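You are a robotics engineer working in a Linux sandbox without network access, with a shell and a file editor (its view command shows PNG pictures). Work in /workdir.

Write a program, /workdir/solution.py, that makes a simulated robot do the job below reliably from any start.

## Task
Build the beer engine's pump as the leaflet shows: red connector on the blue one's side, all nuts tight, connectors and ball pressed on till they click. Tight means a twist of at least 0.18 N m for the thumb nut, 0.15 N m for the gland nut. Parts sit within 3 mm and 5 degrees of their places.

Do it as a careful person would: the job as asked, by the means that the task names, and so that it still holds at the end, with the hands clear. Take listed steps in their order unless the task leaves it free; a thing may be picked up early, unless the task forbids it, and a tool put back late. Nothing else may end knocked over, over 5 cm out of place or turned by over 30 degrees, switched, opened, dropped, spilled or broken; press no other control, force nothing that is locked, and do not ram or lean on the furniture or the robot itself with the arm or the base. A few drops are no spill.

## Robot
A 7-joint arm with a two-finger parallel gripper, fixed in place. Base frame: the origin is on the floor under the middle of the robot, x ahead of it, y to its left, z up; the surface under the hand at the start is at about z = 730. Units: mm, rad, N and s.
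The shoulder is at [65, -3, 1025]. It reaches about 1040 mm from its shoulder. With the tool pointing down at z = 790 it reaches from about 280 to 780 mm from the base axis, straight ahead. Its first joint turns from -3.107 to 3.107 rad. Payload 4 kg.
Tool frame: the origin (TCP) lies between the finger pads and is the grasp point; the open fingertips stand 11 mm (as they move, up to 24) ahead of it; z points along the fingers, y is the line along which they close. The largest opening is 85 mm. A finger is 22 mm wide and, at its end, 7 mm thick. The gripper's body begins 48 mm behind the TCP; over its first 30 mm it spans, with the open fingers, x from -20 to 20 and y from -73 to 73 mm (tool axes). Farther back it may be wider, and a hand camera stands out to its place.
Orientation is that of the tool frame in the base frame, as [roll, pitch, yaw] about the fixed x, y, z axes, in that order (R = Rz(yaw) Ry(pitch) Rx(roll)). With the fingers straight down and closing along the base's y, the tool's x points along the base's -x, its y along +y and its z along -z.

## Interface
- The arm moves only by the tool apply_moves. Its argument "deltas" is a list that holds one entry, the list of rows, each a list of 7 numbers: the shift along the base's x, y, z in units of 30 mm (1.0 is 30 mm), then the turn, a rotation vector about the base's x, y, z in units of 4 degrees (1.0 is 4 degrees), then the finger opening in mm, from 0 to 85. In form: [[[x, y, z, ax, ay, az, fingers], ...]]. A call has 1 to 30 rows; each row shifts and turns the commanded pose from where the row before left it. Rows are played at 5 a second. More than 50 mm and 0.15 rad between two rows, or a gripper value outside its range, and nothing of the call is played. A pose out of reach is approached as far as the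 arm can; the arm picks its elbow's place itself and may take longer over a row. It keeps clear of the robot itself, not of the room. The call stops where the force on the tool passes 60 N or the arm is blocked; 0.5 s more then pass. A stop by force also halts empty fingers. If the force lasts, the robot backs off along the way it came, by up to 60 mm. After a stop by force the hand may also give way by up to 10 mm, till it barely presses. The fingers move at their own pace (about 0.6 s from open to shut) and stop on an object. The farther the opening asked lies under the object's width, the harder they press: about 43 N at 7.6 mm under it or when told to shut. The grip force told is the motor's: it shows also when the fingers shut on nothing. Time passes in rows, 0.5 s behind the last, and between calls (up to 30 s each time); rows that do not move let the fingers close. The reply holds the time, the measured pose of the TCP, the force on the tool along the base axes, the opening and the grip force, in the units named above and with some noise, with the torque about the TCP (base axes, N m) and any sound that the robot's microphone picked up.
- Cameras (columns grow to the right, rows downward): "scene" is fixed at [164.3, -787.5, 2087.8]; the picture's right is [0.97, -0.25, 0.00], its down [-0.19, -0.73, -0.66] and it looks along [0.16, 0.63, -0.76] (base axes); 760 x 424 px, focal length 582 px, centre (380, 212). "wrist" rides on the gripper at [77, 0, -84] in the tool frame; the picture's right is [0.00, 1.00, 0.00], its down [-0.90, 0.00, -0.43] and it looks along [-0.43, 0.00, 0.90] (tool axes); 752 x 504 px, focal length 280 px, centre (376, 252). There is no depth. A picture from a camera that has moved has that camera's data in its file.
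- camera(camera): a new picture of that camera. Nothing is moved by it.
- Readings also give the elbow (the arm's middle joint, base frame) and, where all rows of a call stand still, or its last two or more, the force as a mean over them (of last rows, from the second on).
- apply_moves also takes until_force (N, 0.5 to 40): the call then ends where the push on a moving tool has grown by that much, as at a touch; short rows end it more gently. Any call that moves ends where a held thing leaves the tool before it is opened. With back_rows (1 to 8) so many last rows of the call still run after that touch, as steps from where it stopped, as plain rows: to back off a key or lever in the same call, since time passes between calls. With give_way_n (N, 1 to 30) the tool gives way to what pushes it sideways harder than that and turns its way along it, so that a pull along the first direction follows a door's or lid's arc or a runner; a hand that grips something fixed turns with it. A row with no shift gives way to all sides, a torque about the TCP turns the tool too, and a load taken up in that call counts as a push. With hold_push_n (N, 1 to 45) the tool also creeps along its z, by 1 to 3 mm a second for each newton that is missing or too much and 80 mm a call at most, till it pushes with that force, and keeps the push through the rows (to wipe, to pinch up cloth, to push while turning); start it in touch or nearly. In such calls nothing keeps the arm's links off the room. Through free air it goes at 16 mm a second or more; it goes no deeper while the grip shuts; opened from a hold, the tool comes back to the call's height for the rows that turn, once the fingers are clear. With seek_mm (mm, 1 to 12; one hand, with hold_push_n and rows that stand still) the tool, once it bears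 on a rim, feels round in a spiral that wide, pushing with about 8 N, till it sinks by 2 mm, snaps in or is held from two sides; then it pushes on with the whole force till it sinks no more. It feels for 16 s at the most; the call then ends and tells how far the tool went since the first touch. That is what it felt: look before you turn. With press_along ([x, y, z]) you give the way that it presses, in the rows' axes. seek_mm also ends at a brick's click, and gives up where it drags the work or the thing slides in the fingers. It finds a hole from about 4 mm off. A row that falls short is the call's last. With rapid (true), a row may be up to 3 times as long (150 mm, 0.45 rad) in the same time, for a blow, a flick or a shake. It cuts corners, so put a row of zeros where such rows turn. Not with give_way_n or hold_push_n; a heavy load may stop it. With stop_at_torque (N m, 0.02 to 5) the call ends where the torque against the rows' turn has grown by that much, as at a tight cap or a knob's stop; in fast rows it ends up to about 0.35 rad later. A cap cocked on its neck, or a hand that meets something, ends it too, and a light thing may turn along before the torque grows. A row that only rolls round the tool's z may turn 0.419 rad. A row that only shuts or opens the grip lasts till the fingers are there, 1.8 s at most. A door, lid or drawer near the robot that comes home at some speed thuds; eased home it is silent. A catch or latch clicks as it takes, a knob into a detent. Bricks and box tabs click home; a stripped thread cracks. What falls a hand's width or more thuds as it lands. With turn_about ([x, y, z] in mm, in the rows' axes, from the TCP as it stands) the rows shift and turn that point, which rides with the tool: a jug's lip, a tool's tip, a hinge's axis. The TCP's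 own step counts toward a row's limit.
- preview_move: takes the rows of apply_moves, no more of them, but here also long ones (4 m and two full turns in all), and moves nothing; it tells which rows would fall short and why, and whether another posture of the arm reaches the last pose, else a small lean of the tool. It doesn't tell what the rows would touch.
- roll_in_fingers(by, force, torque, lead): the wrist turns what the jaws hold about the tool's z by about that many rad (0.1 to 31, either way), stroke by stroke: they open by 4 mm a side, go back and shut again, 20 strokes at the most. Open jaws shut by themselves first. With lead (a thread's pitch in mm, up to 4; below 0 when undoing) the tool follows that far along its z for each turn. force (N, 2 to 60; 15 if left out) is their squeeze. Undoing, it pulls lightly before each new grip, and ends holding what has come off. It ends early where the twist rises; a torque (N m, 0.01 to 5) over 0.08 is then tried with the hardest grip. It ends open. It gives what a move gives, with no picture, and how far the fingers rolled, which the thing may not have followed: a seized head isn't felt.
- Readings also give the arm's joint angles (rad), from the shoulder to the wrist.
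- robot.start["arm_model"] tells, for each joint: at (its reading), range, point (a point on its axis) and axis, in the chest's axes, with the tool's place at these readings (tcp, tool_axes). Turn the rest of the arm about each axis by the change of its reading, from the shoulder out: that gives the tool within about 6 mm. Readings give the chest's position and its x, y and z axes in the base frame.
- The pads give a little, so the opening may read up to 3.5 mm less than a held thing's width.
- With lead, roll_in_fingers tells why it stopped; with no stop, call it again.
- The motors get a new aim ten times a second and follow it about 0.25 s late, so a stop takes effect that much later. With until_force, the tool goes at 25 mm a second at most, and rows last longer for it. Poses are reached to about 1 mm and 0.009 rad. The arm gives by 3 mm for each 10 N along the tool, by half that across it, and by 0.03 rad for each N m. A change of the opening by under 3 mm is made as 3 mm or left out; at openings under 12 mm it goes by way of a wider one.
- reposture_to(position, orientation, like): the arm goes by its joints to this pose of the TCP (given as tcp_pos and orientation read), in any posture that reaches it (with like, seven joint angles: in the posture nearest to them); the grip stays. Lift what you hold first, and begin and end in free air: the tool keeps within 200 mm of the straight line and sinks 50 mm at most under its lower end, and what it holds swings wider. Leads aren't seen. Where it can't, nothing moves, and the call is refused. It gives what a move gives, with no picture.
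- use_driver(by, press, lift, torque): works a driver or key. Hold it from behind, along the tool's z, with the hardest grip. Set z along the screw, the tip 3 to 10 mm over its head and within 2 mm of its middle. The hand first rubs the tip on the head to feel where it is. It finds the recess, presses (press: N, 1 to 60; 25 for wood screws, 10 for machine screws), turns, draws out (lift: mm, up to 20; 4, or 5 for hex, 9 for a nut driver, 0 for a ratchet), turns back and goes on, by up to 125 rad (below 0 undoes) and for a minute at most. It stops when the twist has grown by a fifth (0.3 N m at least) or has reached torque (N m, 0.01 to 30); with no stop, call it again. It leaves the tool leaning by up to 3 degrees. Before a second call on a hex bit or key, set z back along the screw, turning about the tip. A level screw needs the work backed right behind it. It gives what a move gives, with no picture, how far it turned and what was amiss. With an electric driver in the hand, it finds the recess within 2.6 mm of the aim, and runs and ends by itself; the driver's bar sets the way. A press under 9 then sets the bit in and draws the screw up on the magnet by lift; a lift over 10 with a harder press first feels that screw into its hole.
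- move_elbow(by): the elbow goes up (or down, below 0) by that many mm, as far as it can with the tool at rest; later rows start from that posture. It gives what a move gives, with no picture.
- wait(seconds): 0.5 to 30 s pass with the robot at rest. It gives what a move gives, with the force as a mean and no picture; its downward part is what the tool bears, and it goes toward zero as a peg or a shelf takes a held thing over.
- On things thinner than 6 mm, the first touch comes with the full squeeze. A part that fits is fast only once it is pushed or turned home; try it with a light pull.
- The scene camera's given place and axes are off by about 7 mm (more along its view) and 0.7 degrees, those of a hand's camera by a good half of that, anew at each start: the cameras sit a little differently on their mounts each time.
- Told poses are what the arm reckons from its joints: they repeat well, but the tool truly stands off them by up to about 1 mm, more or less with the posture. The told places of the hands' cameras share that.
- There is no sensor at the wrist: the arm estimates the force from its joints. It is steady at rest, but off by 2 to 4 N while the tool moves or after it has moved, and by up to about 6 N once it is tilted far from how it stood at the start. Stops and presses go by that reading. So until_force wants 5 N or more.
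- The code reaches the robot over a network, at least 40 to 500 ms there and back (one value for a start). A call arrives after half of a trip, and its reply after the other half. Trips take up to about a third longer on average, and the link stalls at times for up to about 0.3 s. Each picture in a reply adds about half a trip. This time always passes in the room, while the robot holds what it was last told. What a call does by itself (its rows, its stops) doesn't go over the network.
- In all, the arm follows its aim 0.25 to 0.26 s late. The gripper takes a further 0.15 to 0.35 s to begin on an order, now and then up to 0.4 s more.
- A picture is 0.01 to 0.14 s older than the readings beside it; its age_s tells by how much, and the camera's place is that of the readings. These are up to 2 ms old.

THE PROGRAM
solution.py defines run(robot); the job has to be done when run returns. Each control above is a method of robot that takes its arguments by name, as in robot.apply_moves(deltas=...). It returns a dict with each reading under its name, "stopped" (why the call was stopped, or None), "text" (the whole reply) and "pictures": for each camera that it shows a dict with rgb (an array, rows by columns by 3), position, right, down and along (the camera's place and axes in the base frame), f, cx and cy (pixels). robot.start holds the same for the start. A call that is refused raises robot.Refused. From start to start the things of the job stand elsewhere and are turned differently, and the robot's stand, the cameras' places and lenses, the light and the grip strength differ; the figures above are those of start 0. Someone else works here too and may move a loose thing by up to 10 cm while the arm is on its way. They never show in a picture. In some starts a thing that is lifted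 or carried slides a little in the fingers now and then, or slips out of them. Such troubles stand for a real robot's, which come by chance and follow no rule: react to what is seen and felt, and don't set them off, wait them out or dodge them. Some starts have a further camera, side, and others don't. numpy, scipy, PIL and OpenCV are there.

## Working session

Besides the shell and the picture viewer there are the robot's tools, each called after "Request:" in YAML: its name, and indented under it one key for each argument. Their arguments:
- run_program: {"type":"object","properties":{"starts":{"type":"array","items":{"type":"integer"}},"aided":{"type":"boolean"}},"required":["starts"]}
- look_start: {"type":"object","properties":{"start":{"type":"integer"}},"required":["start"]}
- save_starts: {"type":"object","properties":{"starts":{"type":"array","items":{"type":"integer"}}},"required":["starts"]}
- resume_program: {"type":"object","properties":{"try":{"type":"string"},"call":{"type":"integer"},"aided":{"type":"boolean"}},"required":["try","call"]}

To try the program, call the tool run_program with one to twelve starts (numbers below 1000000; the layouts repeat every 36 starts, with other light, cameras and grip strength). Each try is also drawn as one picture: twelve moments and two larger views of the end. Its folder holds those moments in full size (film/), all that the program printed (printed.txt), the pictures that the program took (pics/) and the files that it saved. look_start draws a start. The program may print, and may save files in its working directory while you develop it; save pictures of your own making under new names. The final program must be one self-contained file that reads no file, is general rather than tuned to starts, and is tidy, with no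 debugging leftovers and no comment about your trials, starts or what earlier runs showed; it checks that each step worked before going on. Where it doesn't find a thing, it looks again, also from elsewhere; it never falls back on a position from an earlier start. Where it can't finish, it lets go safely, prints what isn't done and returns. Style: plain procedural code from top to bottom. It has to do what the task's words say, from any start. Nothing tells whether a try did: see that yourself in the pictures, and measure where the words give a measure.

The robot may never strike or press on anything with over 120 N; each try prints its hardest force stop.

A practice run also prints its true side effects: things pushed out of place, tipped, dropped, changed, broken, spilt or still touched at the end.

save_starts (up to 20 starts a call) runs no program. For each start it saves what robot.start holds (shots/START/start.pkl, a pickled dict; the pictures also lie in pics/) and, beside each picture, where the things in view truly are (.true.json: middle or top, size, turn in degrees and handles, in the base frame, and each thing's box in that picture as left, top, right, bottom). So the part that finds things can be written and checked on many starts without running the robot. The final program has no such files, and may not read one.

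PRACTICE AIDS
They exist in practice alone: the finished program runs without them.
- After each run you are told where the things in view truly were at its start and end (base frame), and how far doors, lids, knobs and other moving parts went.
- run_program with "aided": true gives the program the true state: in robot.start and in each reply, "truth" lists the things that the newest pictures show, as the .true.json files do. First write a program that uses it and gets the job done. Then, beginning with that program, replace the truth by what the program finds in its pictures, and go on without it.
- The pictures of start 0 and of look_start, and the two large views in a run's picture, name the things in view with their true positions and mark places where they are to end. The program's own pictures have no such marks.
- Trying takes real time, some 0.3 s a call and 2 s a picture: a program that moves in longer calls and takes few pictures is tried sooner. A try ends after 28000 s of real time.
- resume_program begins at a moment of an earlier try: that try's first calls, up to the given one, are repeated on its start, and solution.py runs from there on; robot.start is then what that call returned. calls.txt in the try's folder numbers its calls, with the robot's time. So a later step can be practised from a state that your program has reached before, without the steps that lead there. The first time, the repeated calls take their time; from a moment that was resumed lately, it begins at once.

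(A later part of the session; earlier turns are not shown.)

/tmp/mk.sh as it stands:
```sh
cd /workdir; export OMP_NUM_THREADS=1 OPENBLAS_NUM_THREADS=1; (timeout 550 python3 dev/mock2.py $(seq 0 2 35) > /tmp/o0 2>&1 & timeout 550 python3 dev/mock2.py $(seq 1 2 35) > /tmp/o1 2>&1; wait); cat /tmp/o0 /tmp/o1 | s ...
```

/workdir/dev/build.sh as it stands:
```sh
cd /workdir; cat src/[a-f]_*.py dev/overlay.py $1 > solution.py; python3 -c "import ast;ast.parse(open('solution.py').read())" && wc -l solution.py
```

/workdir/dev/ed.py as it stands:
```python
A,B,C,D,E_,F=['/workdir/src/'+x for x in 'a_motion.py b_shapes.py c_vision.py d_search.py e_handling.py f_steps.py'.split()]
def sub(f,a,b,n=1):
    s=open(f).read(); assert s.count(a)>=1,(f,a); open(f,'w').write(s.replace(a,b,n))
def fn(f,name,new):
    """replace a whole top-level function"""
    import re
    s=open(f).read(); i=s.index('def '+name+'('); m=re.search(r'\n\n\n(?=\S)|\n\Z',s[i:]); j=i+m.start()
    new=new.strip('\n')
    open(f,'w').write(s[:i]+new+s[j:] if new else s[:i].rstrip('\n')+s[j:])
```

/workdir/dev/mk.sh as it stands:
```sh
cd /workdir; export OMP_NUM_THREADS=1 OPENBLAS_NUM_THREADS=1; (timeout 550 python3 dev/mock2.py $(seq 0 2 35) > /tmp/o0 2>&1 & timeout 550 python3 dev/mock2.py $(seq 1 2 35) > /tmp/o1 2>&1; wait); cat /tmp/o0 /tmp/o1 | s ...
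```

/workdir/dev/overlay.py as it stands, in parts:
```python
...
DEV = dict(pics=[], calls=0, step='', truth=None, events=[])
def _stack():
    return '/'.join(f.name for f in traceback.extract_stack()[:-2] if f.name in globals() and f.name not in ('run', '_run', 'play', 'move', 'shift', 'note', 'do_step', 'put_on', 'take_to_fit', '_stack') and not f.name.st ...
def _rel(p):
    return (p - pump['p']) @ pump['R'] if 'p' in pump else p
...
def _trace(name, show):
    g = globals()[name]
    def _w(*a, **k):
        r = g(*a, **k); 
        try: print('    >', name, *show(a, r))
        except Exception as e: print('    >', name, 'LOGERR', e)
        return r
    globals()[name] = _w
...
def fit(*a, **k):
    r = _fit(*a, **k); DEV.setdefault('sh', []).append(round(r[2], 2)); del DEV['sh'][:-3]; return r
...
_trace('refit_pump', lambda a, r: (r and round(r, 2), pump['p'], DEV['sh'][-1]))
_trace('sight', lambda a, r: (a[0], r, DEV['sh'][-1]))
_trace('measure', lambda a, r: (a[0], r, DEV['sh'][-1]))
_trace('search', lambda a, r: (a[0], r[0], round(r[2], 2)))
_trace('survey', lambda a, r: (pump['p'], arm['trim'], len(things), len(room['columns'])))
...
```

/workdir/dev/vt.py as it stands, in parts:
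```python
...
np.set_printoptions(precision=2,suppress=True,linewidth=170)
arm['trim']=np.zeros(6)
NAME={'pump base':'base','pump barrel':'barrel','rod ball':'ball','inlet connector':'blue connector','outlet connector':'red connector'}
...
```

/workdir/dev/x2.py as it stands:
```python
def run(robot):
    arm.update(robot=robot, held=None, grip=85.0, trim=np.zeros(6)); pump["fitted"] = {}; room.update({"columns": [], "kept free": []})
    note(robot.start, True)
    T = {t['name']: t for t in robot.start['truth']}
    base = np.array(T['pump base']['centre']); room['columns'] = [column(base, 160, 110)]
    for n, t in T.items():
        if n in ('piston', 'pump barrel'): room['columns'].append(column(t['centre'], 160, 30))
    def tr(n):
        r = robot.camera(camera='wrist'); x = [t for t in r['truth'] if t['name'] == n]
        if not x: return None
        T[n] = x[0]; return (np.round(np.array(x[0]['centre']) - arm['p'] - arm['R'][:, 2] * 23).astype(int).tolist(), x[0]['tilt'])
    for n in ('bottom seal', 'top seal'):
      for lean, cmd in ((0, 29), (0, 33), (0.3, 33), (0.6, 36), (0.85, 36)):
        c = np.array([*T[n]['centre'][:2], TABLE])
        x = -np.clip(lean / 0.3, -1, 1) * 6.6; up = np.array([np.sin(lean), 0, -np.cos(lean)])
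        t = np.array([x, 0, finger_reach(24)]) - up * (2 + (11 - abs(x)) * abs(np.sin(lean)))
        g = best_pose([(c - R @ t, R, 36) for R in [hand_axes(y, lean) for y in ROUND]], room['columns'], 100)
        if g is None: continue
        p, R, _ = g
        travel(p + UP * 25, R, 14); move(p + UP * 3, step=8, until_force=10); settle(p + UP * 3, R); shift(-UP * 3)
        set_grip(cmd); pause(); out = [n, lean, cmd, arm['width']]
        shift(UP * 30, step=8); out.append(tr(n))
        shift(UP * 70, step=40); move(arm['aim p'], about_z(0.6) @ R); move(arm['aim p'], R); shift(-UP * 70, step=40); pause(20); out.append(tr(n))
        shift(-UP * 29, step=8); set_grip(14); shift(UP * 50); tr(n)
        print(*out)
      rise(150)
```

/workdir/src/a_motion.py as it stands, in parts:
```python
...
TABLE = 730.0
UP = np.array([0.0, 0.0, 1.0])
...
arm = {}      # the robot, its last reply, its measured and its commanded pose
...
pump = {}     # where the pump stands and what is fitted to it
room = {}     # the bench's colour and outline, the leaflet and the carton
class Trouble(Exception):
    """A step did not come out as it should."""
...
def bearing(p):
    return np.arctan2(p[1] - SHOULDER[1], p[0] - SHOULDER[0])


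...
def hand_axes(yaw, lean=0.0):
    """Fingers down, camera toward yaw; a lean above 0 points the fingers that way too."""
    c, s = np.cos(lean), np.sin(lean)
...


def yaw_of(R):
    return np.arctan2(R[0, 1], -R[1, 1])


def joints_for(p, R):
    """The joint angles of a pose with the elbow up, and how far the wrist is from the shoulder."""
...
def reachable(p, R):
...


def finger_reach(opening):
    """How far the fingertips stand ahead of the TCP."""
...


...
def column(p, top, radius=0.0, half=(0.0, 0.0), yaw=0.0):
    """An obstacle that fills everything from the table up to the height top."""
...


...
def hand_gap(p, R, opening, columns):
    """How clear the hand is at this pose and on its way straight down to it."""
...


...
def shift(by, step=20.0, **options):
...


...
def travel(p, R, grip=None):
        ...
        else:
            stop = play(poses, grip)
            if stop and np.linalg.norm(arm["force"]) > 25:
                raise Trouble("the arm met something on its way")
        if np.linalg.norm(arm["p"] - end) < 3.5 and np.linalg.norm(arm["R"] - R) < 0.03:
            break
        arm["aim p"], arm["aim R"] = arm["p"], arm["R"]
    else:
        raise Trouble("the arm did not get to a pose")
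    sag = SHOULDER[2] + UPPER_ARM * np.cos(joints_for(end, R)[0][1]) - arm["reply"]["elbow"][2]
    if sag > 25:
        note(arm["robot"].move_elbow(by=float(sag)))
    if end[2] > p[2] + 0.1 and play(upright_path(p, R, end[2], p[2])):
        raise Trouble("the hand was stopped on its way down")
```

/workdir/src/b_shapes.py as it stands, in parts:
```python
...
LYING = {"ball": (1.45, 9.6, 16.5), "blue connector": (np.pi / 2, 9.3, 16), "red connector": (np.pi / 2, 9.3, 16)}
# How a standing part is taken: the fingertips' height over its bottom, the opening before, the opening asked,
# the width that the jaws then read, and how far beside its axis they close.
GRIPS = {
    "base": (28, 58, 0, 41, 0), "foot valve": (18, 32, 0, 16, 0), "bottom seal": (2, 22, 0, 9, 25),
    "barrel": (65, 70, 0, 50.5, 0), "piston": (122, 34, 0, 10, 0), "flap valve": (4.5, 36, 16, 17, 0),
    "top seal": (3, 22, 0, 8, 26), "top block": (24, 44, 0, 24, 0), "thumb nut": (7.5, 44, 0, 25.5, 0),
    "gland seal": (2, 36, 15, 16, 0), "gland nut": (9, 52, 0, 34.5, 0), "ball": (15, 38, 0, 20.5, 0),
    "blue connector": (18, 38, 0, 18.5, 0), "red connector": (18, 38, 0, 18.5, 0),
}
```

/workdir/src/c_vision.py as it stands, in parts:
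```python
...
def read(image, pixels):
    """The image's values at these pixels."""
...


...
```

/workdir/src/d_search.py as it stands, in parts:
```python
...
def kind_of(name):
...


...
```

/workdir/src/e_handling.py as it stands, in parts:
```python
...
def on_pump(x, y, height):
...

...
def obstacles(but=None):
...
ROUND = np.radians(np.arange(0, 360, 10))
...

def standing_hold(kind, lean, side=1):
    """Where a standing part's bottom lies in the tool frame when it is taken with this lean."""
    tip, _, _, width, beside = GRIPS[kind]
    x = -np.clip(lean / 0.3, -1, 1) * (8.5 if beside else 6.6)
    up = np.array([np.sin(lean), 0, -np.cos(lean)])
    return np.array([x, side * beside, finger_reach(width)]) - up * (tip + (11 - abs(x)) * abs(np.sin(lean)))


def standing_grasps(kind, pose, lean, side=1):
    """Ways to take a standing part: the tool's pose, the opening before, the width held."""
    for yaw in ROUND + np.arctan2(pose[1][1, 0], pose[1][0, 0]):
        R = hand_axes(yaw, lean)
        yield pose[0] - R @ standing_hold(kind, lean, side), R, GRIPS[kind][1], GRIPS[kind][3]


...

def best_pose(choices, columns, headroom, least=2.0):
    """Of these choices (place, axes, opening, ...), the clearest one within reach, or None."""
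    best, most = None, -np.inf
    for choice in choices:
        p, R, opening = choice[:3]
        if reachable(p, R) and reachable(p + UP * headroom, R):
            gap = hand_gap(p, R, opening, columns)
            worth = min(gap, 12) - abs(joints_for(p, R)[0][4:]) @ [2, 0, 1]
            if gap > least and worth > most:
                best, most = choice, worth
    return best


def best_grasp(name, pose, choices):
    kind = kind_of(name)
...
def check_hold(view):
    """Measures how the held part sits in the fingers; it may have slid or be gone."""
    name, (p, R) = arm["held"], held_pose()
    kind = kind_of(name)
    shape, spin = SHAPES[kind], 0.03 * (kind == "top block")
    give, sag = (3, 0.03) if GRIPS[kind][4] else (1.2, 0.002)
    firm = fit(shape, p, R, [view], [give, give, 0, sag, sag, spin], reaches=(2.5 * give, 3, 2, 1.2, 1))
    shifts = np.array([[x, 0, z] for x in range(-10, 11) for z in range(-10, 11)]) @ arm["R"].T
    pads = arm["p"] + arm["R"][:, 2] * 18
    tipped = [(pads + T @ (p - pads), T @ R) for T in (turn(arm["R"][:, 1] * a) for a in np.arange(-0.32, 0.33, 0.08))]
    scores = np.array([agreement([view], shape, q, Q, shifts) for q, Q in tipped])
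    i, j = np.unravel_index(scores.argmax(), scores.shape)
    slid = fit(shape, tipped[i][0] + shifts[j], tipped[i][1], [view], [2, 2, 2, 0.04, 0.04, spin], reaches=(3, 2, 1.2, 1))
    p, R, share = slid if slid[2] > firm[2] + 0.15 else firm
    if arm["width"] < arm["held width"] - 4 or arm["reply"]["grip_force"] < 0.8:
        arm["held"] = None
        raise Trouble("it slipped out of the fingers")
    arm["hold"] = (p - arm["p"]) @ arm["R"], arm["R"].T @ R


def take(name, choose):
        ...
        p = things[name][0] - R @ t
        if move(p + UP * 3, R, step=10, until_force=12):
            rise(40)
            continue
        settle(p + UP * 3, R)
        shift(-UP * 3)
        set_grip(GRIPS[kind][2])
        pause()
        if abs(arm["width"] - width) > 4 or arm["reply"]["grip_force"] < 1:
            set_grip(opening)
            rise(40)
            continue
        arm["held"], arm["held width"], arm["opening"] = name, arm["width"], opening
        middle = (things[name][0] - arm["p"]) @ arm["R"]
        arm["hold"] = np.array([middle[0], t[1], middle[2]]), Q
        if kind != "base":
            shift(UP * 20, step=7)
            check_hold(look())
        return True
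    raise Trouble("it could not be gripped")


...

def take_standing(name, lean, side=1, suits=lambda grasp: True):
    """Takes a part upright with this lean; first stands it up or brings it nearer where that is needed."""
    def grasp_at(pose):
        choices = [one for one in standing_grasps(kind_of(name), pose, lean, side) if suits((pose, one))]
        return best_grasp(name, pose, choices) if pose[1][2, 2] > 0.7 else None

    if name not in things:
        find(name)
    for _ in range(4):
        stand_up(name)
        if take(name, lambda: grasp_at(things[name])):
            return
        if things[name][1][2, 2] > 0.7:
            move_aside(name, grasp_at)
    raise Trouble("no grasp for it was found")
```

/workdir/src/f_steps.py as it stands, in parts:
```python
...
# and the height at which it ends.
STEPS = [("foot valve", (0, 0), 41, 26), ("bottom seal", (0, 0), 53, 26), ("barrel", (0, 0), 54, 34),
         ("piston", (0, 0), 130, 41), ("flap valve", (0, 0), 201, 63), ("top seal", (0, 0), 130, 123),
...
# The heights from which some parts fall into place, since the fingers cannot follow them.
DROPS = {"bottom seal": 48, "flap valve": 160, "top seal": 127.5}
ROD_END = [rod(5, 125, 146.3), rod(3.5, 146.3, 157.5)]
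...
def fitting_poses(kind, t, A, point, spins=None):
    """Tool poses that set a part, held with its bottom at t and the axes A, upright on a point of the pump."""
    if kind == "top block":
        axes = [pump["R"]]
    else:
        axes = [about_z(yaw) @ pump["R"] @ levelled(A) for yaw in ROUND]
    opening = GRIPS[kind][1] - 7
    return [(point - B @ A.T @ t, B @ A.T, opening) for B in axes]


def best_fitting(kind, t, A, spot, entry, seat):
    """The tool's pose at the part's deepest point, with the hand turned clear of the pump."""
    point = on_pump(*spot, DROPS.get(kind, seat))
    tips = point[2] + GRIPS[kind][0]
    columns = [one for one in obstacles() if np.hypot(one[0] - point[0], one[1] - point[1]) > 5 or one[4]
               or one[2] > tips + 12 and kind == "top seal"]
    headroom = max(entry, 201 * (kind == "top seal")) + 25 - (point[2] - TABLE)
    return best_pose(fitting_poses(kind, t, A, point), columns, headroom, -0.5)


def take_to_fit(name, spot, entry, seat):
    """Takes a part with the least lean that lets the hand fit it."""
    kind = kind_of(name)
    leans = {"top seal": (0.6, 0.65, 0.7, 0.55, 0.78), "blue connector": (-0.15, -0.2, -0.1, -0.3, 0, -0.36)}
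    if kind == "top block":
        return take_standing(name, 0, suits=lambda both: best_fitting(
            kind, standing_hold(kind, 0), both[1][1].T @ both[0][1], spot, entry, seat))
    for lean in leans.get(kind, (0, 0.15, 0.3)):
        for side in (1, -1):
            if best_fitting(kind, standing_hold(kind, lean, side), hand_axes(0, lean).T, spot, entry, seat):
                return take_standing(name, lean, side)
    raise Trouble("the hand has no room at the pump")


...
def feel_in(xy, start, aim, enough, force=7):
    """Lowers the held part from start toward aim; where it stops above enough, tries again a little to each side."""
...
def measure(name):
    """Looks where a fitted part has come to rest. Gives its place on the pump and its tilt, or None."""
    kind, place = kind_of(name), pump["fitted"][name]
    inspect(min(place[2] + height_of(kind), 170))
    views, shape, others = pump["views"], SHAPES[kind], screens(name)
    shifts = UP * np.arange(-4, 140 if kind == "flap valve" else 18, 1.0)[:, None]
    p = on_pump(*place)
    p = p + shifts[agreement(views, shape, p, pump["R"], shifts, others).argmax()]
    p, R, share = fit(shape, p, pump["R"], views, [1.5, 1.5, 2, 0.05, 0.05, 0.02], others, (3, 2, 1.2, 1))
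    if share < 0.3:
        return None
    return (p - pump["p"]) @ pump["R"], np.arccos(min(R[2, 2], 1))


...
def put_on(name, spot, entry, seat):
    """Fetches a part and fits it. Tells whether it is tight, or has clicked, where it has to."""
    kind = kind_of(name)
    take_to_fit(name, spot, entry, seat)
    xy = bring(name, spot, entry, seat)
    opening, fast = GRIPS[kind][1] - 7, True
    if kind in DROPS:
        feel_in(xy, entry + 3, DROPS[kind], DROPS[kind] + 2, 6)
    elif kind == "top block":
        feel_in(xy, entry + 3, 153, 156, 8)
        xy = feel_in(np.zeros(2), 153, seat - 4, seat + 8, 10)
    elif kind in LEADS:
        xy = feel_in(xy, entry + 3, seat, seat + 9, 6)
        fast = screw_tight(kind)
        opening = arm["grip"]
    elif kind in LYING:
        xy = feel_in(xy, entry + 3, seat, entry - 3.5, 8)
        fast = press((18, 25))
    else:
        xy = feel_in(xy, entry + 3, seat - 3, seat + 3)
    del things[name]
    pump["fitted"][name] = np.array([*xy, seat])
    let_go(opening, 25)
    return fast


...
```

```bash
cd /workdir && cat > /tmp/t.py <<'EOF'
exec(open('/workdir/dev/vt.py').read())
room['columns']=[column([343,310],160,110),column([91,616],160,30),column([191,566],160,30)]
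c=np.array([441,462,730.])
for lean in (0.6,.85):
    x = -np.clip(lean / 0.3, -1, 1) * 6.6; up = np.array([np.sin(lean), 0, -np.cos(lean)])
    t = np.array([x, 0, finger_reach(24)]) - up * (2 + (11 - abs(x)) * abs(np.sin(lean)))
    g = best_pose([(c - R @ t, R, 36) for R in [hand_axes(y, lean) for y in ROUND]], room['columns'], 100)
    print(g[0],yaw_of(g[1]),bearing(c),joints_for(g[0],g[1]))
EOF
python3 /tmp/t.py; ls runs/020_start1/film | head -20
```

```text
[438.24 469.59 757.98] -1.2217304763960304 0.8811895001054497 (array([ 1.11,  1.36,  0.  ,  0.54,  0.43,  1.68, -2.38]), np.float64(709.4101999993254))
[434.18 473.81 756.07] -1.0471975511965976 0.8811895001054497 (array([ 1.21,  1.52,  0.  ,  0.32,  0.65,  1.85, -2.25]), np.float64(725.6321897488543))
00_0s.png
01_18s.png
02_45s.png
03_60s.png
04_96s.png
05_133s.png
06_148s.png
07_190s.png
08_241s.png
09_315s.png
10_365s.png
11_422s.png
```

View /workdir/runs/020_start1/film.png

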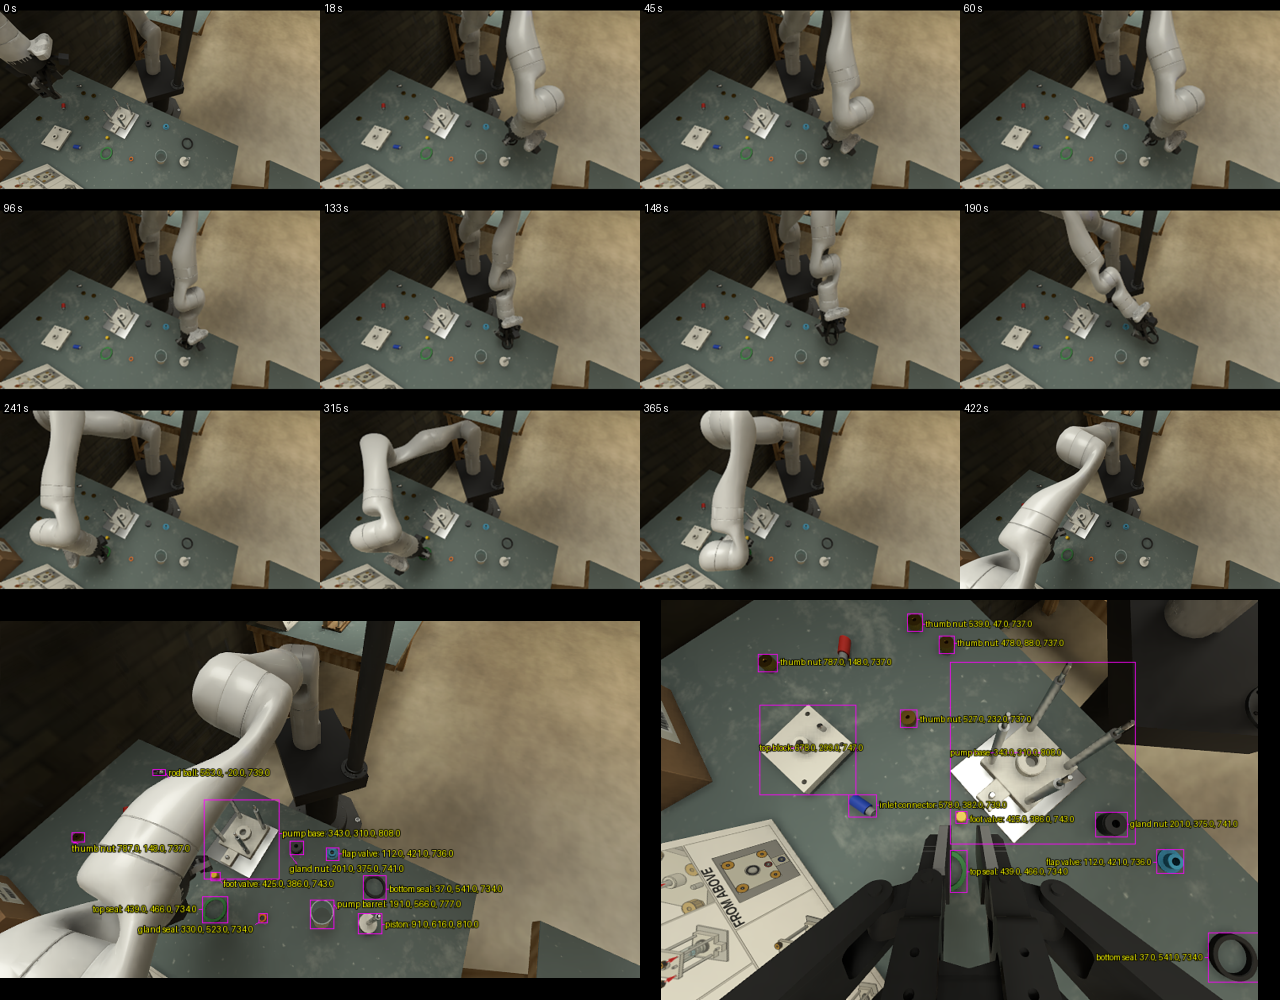

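```bash
cd /workdir && cat > /tmp/e.py <<'EOF'
exec(open('/workdir/dev/ed.py').read())
s=open(B).read(); i=s.index('# How a standing part is taken')
s=s[:i]+'''# How a standing part is taken: the fingertips' height over its bottom, the opening before, the opening asked,
# the width that the jaws then read, and the opening that lets it go on the pump.
GRIPS = {
    "base": (28, 58, 0, 41, 58), "foot valve": (18, 32, 0, 16, 25), "bottom seal": (2, 14, 30, 30, 20),
    "barrel": (65, 70, 0, 50.5, 63), "piston": (122, 34, 0, 10, 27), "flap valve": (4.5, 36, 16, 17, 29),
    "top seal": (2.5, 14, 30, 30, 17), "top block": (24, 44, 0, 24, 37), "thumb nut": (7.5, 44, 0, 25.5, 37),
    "gland seal": (2, 36, 15, 16, 29), "gland nut": (9, 52, 0, 34.5, 45), "ball": (15, 38, 0, 20.5, 31),
    "blue connector": (18, 38, 0, 18.5, 31), "red connector": (18, 38, 0, 18.5, 31),
}
# The big rubber rings stay round on fingers that are spread inside them.
RINGS = ("bottom seal", "top seal")
'''
open(B,'w').write(s)
fn(E_,'standing_hold','''
def standing_hold(kind, lean):
    """Where a standing part's bottom lies in the tool frame when it is taken with this lean."""
    tip, _, _, width, _ = GRIPS[kind]
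    x = -np.clip(lean / 0.3, -1, 1) * 6.6
    up = np.array([np.sin(lean), 0, -np.cos(lean)])
    return np.array([x, 0, finger_reach(width)]) - up * (tip + (11 - abs(x)) * abs(np.sin(lean)))
''')
fn(E_,'standing_grasps','''
def standing_grasps(kind, pose, lean):
    """Ways to take a standing part: the tool's pose, the opening before, the width held."""
    for yaw in ROUND + np.arctan2(pose[1][1, 0], pose[1][0, 0]):
        R = hand_axes(yaw, lean)
        yield pose[0] - R @ standing_hold(kind, lean), R, GRIPS[kind][1], GRIPS[kind][3]
''')
fn(E_,'best_pose','''
def best_pose(choices, columns, headroom, least=2.0):
    """Of these choices (place, axes, opening, ...), the clearest one within reach, or None."""
    best, most = None, -np.inf
    for choice in choices:
        p, R, opening = choice[:3]
        if reachable(p, R) and reachable(p + UP * headroom, R):
            gap, (joints, stretch) = hand_gap(p, R, opening, columns), joints_for(p, R)
            failures = sum(np.linalg.norm(p - q) < 150 and np.linalg.norm(R - Q) < 0.4 for q, Q in arm["failed poses"])
            worth = min(gap, 12) - abs(joints[4:]) @ [2, 0, 1] - max(stretch - 705, 0) / 10 - 20 * failures
            if gap > least and worth > most:
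                best, most = choice, worth
    return best
''')
sub(A,'''        raise Trouble("the arm did not get to a pose")''','''        arm["failed poses"].append((p, R))
        raise Trouble("the arm did not get to a pose")''')
sub(F,'''    arm.update(robot=robot, held=None, grip=85.0, trim=np.zeros(6))''','''    arm.update({"robot": robot, "held": None, "grip": 85.0, "trim": np.zeros(6), "failed poses": []})''')
sub(E_,'''    give, sag = (3, 0.03) if GRIPS[kind][4] else (1.2, 0.002)
    firm = fit(shape, p, R, [view], [give, give, 0, sag, sag, spin], reaches=(2.5 * give, 3, 2, 1.2, 1))
''','''    firm = fit(shape, p, R, [view], [1.2, 1.2, 0, 0.002, 0.002, spin], reaches=(3, 2, 1.2, 1))
''')
sub(E_,'''    if arm["width"] < arm["held width"] - 4 or arm["reply"]["grip_force"] < 0.8:
''','''    if share < 0.3 if kind in RINGS else arm["width"] < arm["held width"] - 4 or arm["reply"]["grip_force"] < 0.8:
''')
sub(E_,'''or arm["reply"]["grip_force"] < 1:''','''or arm["reply"]["grip_force"] < 1 and kind not in RINGS:''')
sub(E_,'''        arm["hold"] = np.array([middle[0], t[1], middle[2]]), Q
        if kind != "base":
            shift(UP * 20, step=7)''','''        arm["hold"] = np.array([t[0] if kind in RINGS else middle[0], t[1], middle[2]]), Q
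        if kind != "base":
            shift(UP * 28, step=7)''')
sub(E_,'def take_standing(name, lean, side=1, suits','def take_standing(name, lean, suits')
sub(E_,'standing_grasps(kind_of(name), pose, lean, side)','standing_grasps(kind_of(name), pose, lean)')
fn(F,'take_to_fit','''
def take_to_fit(name, spot, entry, seat):
    """Takes a part with the least lean that lets the hand fit it."""
    kind = kind_of(name)
    if kind == "top block":
        return take_standing(name, 0, lambda both: best_fitting(
            kind, standing_hold(kind, 0), both[1][1].T @ both[0][1], spot, entry, seat))
    for lean in (-0.15, -0.2, -0.1, -0.3, 0, -0.36) if kind == "blue connector" else (0, 0.15, 0.3):
        if best_fitting(kind, standing_hold(kind, lean), hand_axes(0, lean).T, spot, entry, seat):
            return take_standing(name, lean)
    raise Trouble("the hand has no room at the pump")
''')
fn(F,'best_fitting','''
def best_fitting(kind, t, A, spot, entry, seat):
    """The tool's pose at the part's deepest point, with the hand turned clear of the pump."""
    point = on_pump(*spot, DROPS.get(kind, seat))
    columns = [one for one in obstacles() if np.hypot(one[0] - point[0], one[1] - point[1]) > 5 or one[4]]
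    headroom = max(entry, 201 * (kind == "top seal")) + 25 - (point[2] - TABLE)
    return best_pose(fitting_poses(kind, t, A, point), columns, headroom, -0.5)
''')
sub(F,"    opening = GRIPS[kind][1] - 7\n    return [(point - B @ A.T @ t, B @ A.T, opening) for B in axes]","    return [(point - B @ A.T @ t, B @ A.T, max(GRIPS[kind][3:])) for B in axes]")
sub(F,"opening, fast = GRIPS[kind][1] - 7, True","opening, fast = GRIPS[kind][4], True")
sub(F,'DROPS = {"bottom seal": 48, "flap valve": 160, "top seal": 127.5}','DROPS = {"bottom seal": 34, "flap valve": 160, "top seal": 124}')
sub(F,'feel_in(xy, entry + 3, DROPS[kind], DROPS[kind] + 2, 6)','feel_in(xy, entry + 3, DROPS[kind], DROPS[kind] + 5, 6)')
sub(F,'("bottom seal", (0, 0), 53, 26)','("bottom seal", (0, 0), 52, 26)')
sub(F,'''    shifts = UP * np.arange(-4, 140 if kind == "flap valve" else 18, 1.0)[:, None]''','''    shifts = UP * np.arange(-4, 18, 1.0)[:, None]''')
sub('/workdir/dev/overlay.py',"_trace('search'","""_paint = paint
def paint(*a):
    DEV['paint'] = _paint(*a); return DEV['paint']
_trace('search'""")
sub('/workdir/dev/overlay.py',"(a[0], r, DEV['sh'][-1]))\n_paint","(a[0], r, DEV['sh'][-1], round(DEV['paint'], 2), [(_rel(np.array(t['centre'])), t['tilt']) for t in DEV['truth'] or [] if np.linalg.norm((np.array(t['centre']) - on_pump(*pump['fitted'][a[0]]))[:2]) < 15 and a[0].split()[0][:4] in t['name'].replace('inlet', 'blue').replace('outlet', 'red ')]))\n_paint")
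sub(F,'''    if share < 0.3:
        return None
    return (p - pump["p"]) @ pump["R"], np''','''    if share * min(0.5 + paint(views, kind, p, R, others), 1) < 0.2:
        return None
    return (p - pump["p"]) @ pump["R"], np''')
sub('/workdir/dev/vt.py',"arm['trim']=np.zeros(6)","arm['trim']=np.zeros(6); arm['failed poses']=[]")
EOF
python3 /tmp/e.py; bash dev/mk.sh 30; bash dev/build.sh
```

```text
    blue [do_step, put_on, take_to_fit, take_standing, stand_up, take, take, travel]   !flip [ 0.97  0.53  0.    2.4   1.51  0.89 -2.87] [ 0.9   0.63  0.    2.41 -1.48 -0.89  0.14]
    blue [do_step, put_on, take_to_fit, take_standing, stand_up, take, take]   !gap -1.9 z 17.5
    blue [do_step, put_on, feel_in, feel_in, lower]   !flip [-0.06  0.46  0.    2.37  1.43  0.03  1.62] [-0.06  0.47  0.    2.38 -1.35 -0.03 -1.88]
    red [do_step, put_on, take_to_fit, take_standing, stand_up, take, take, travel]   !reach 712 q6 2.12
    blue [do_step, put_on, feel_in, feel_in, lower]   !flip [ 0.74  0.42  0.    2.42 -1.43  0.06 -1.52] [ 0.74  0.43  0.    2.42  1.53 -0.06  1.81]
    red [do_step, put_on, take_to_fit, take_standing, stand_up, take, take, look_from, travel]   !reach 718 q6 2.10
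    ball [do_step, put_on, take_to_fit, take_standing, stand_up, take, take, look_from, travel]   !reach 724 q6 2.10
    red [do_step, put_on, take_to_fit, take_standing, stand_up, take, take, travel]   !reach 721 q6 2.16
    red [do_step, put_on, take_to_fit, take_standing, stand_up, take, take, travel]   !flip [-1.31  0.55  0.    2.19 -1.49  0.86  2.61] [-1.26  0.64  0.    2.19  1.52 -0.84 -0.4 ]
36
1600 solution.py
```

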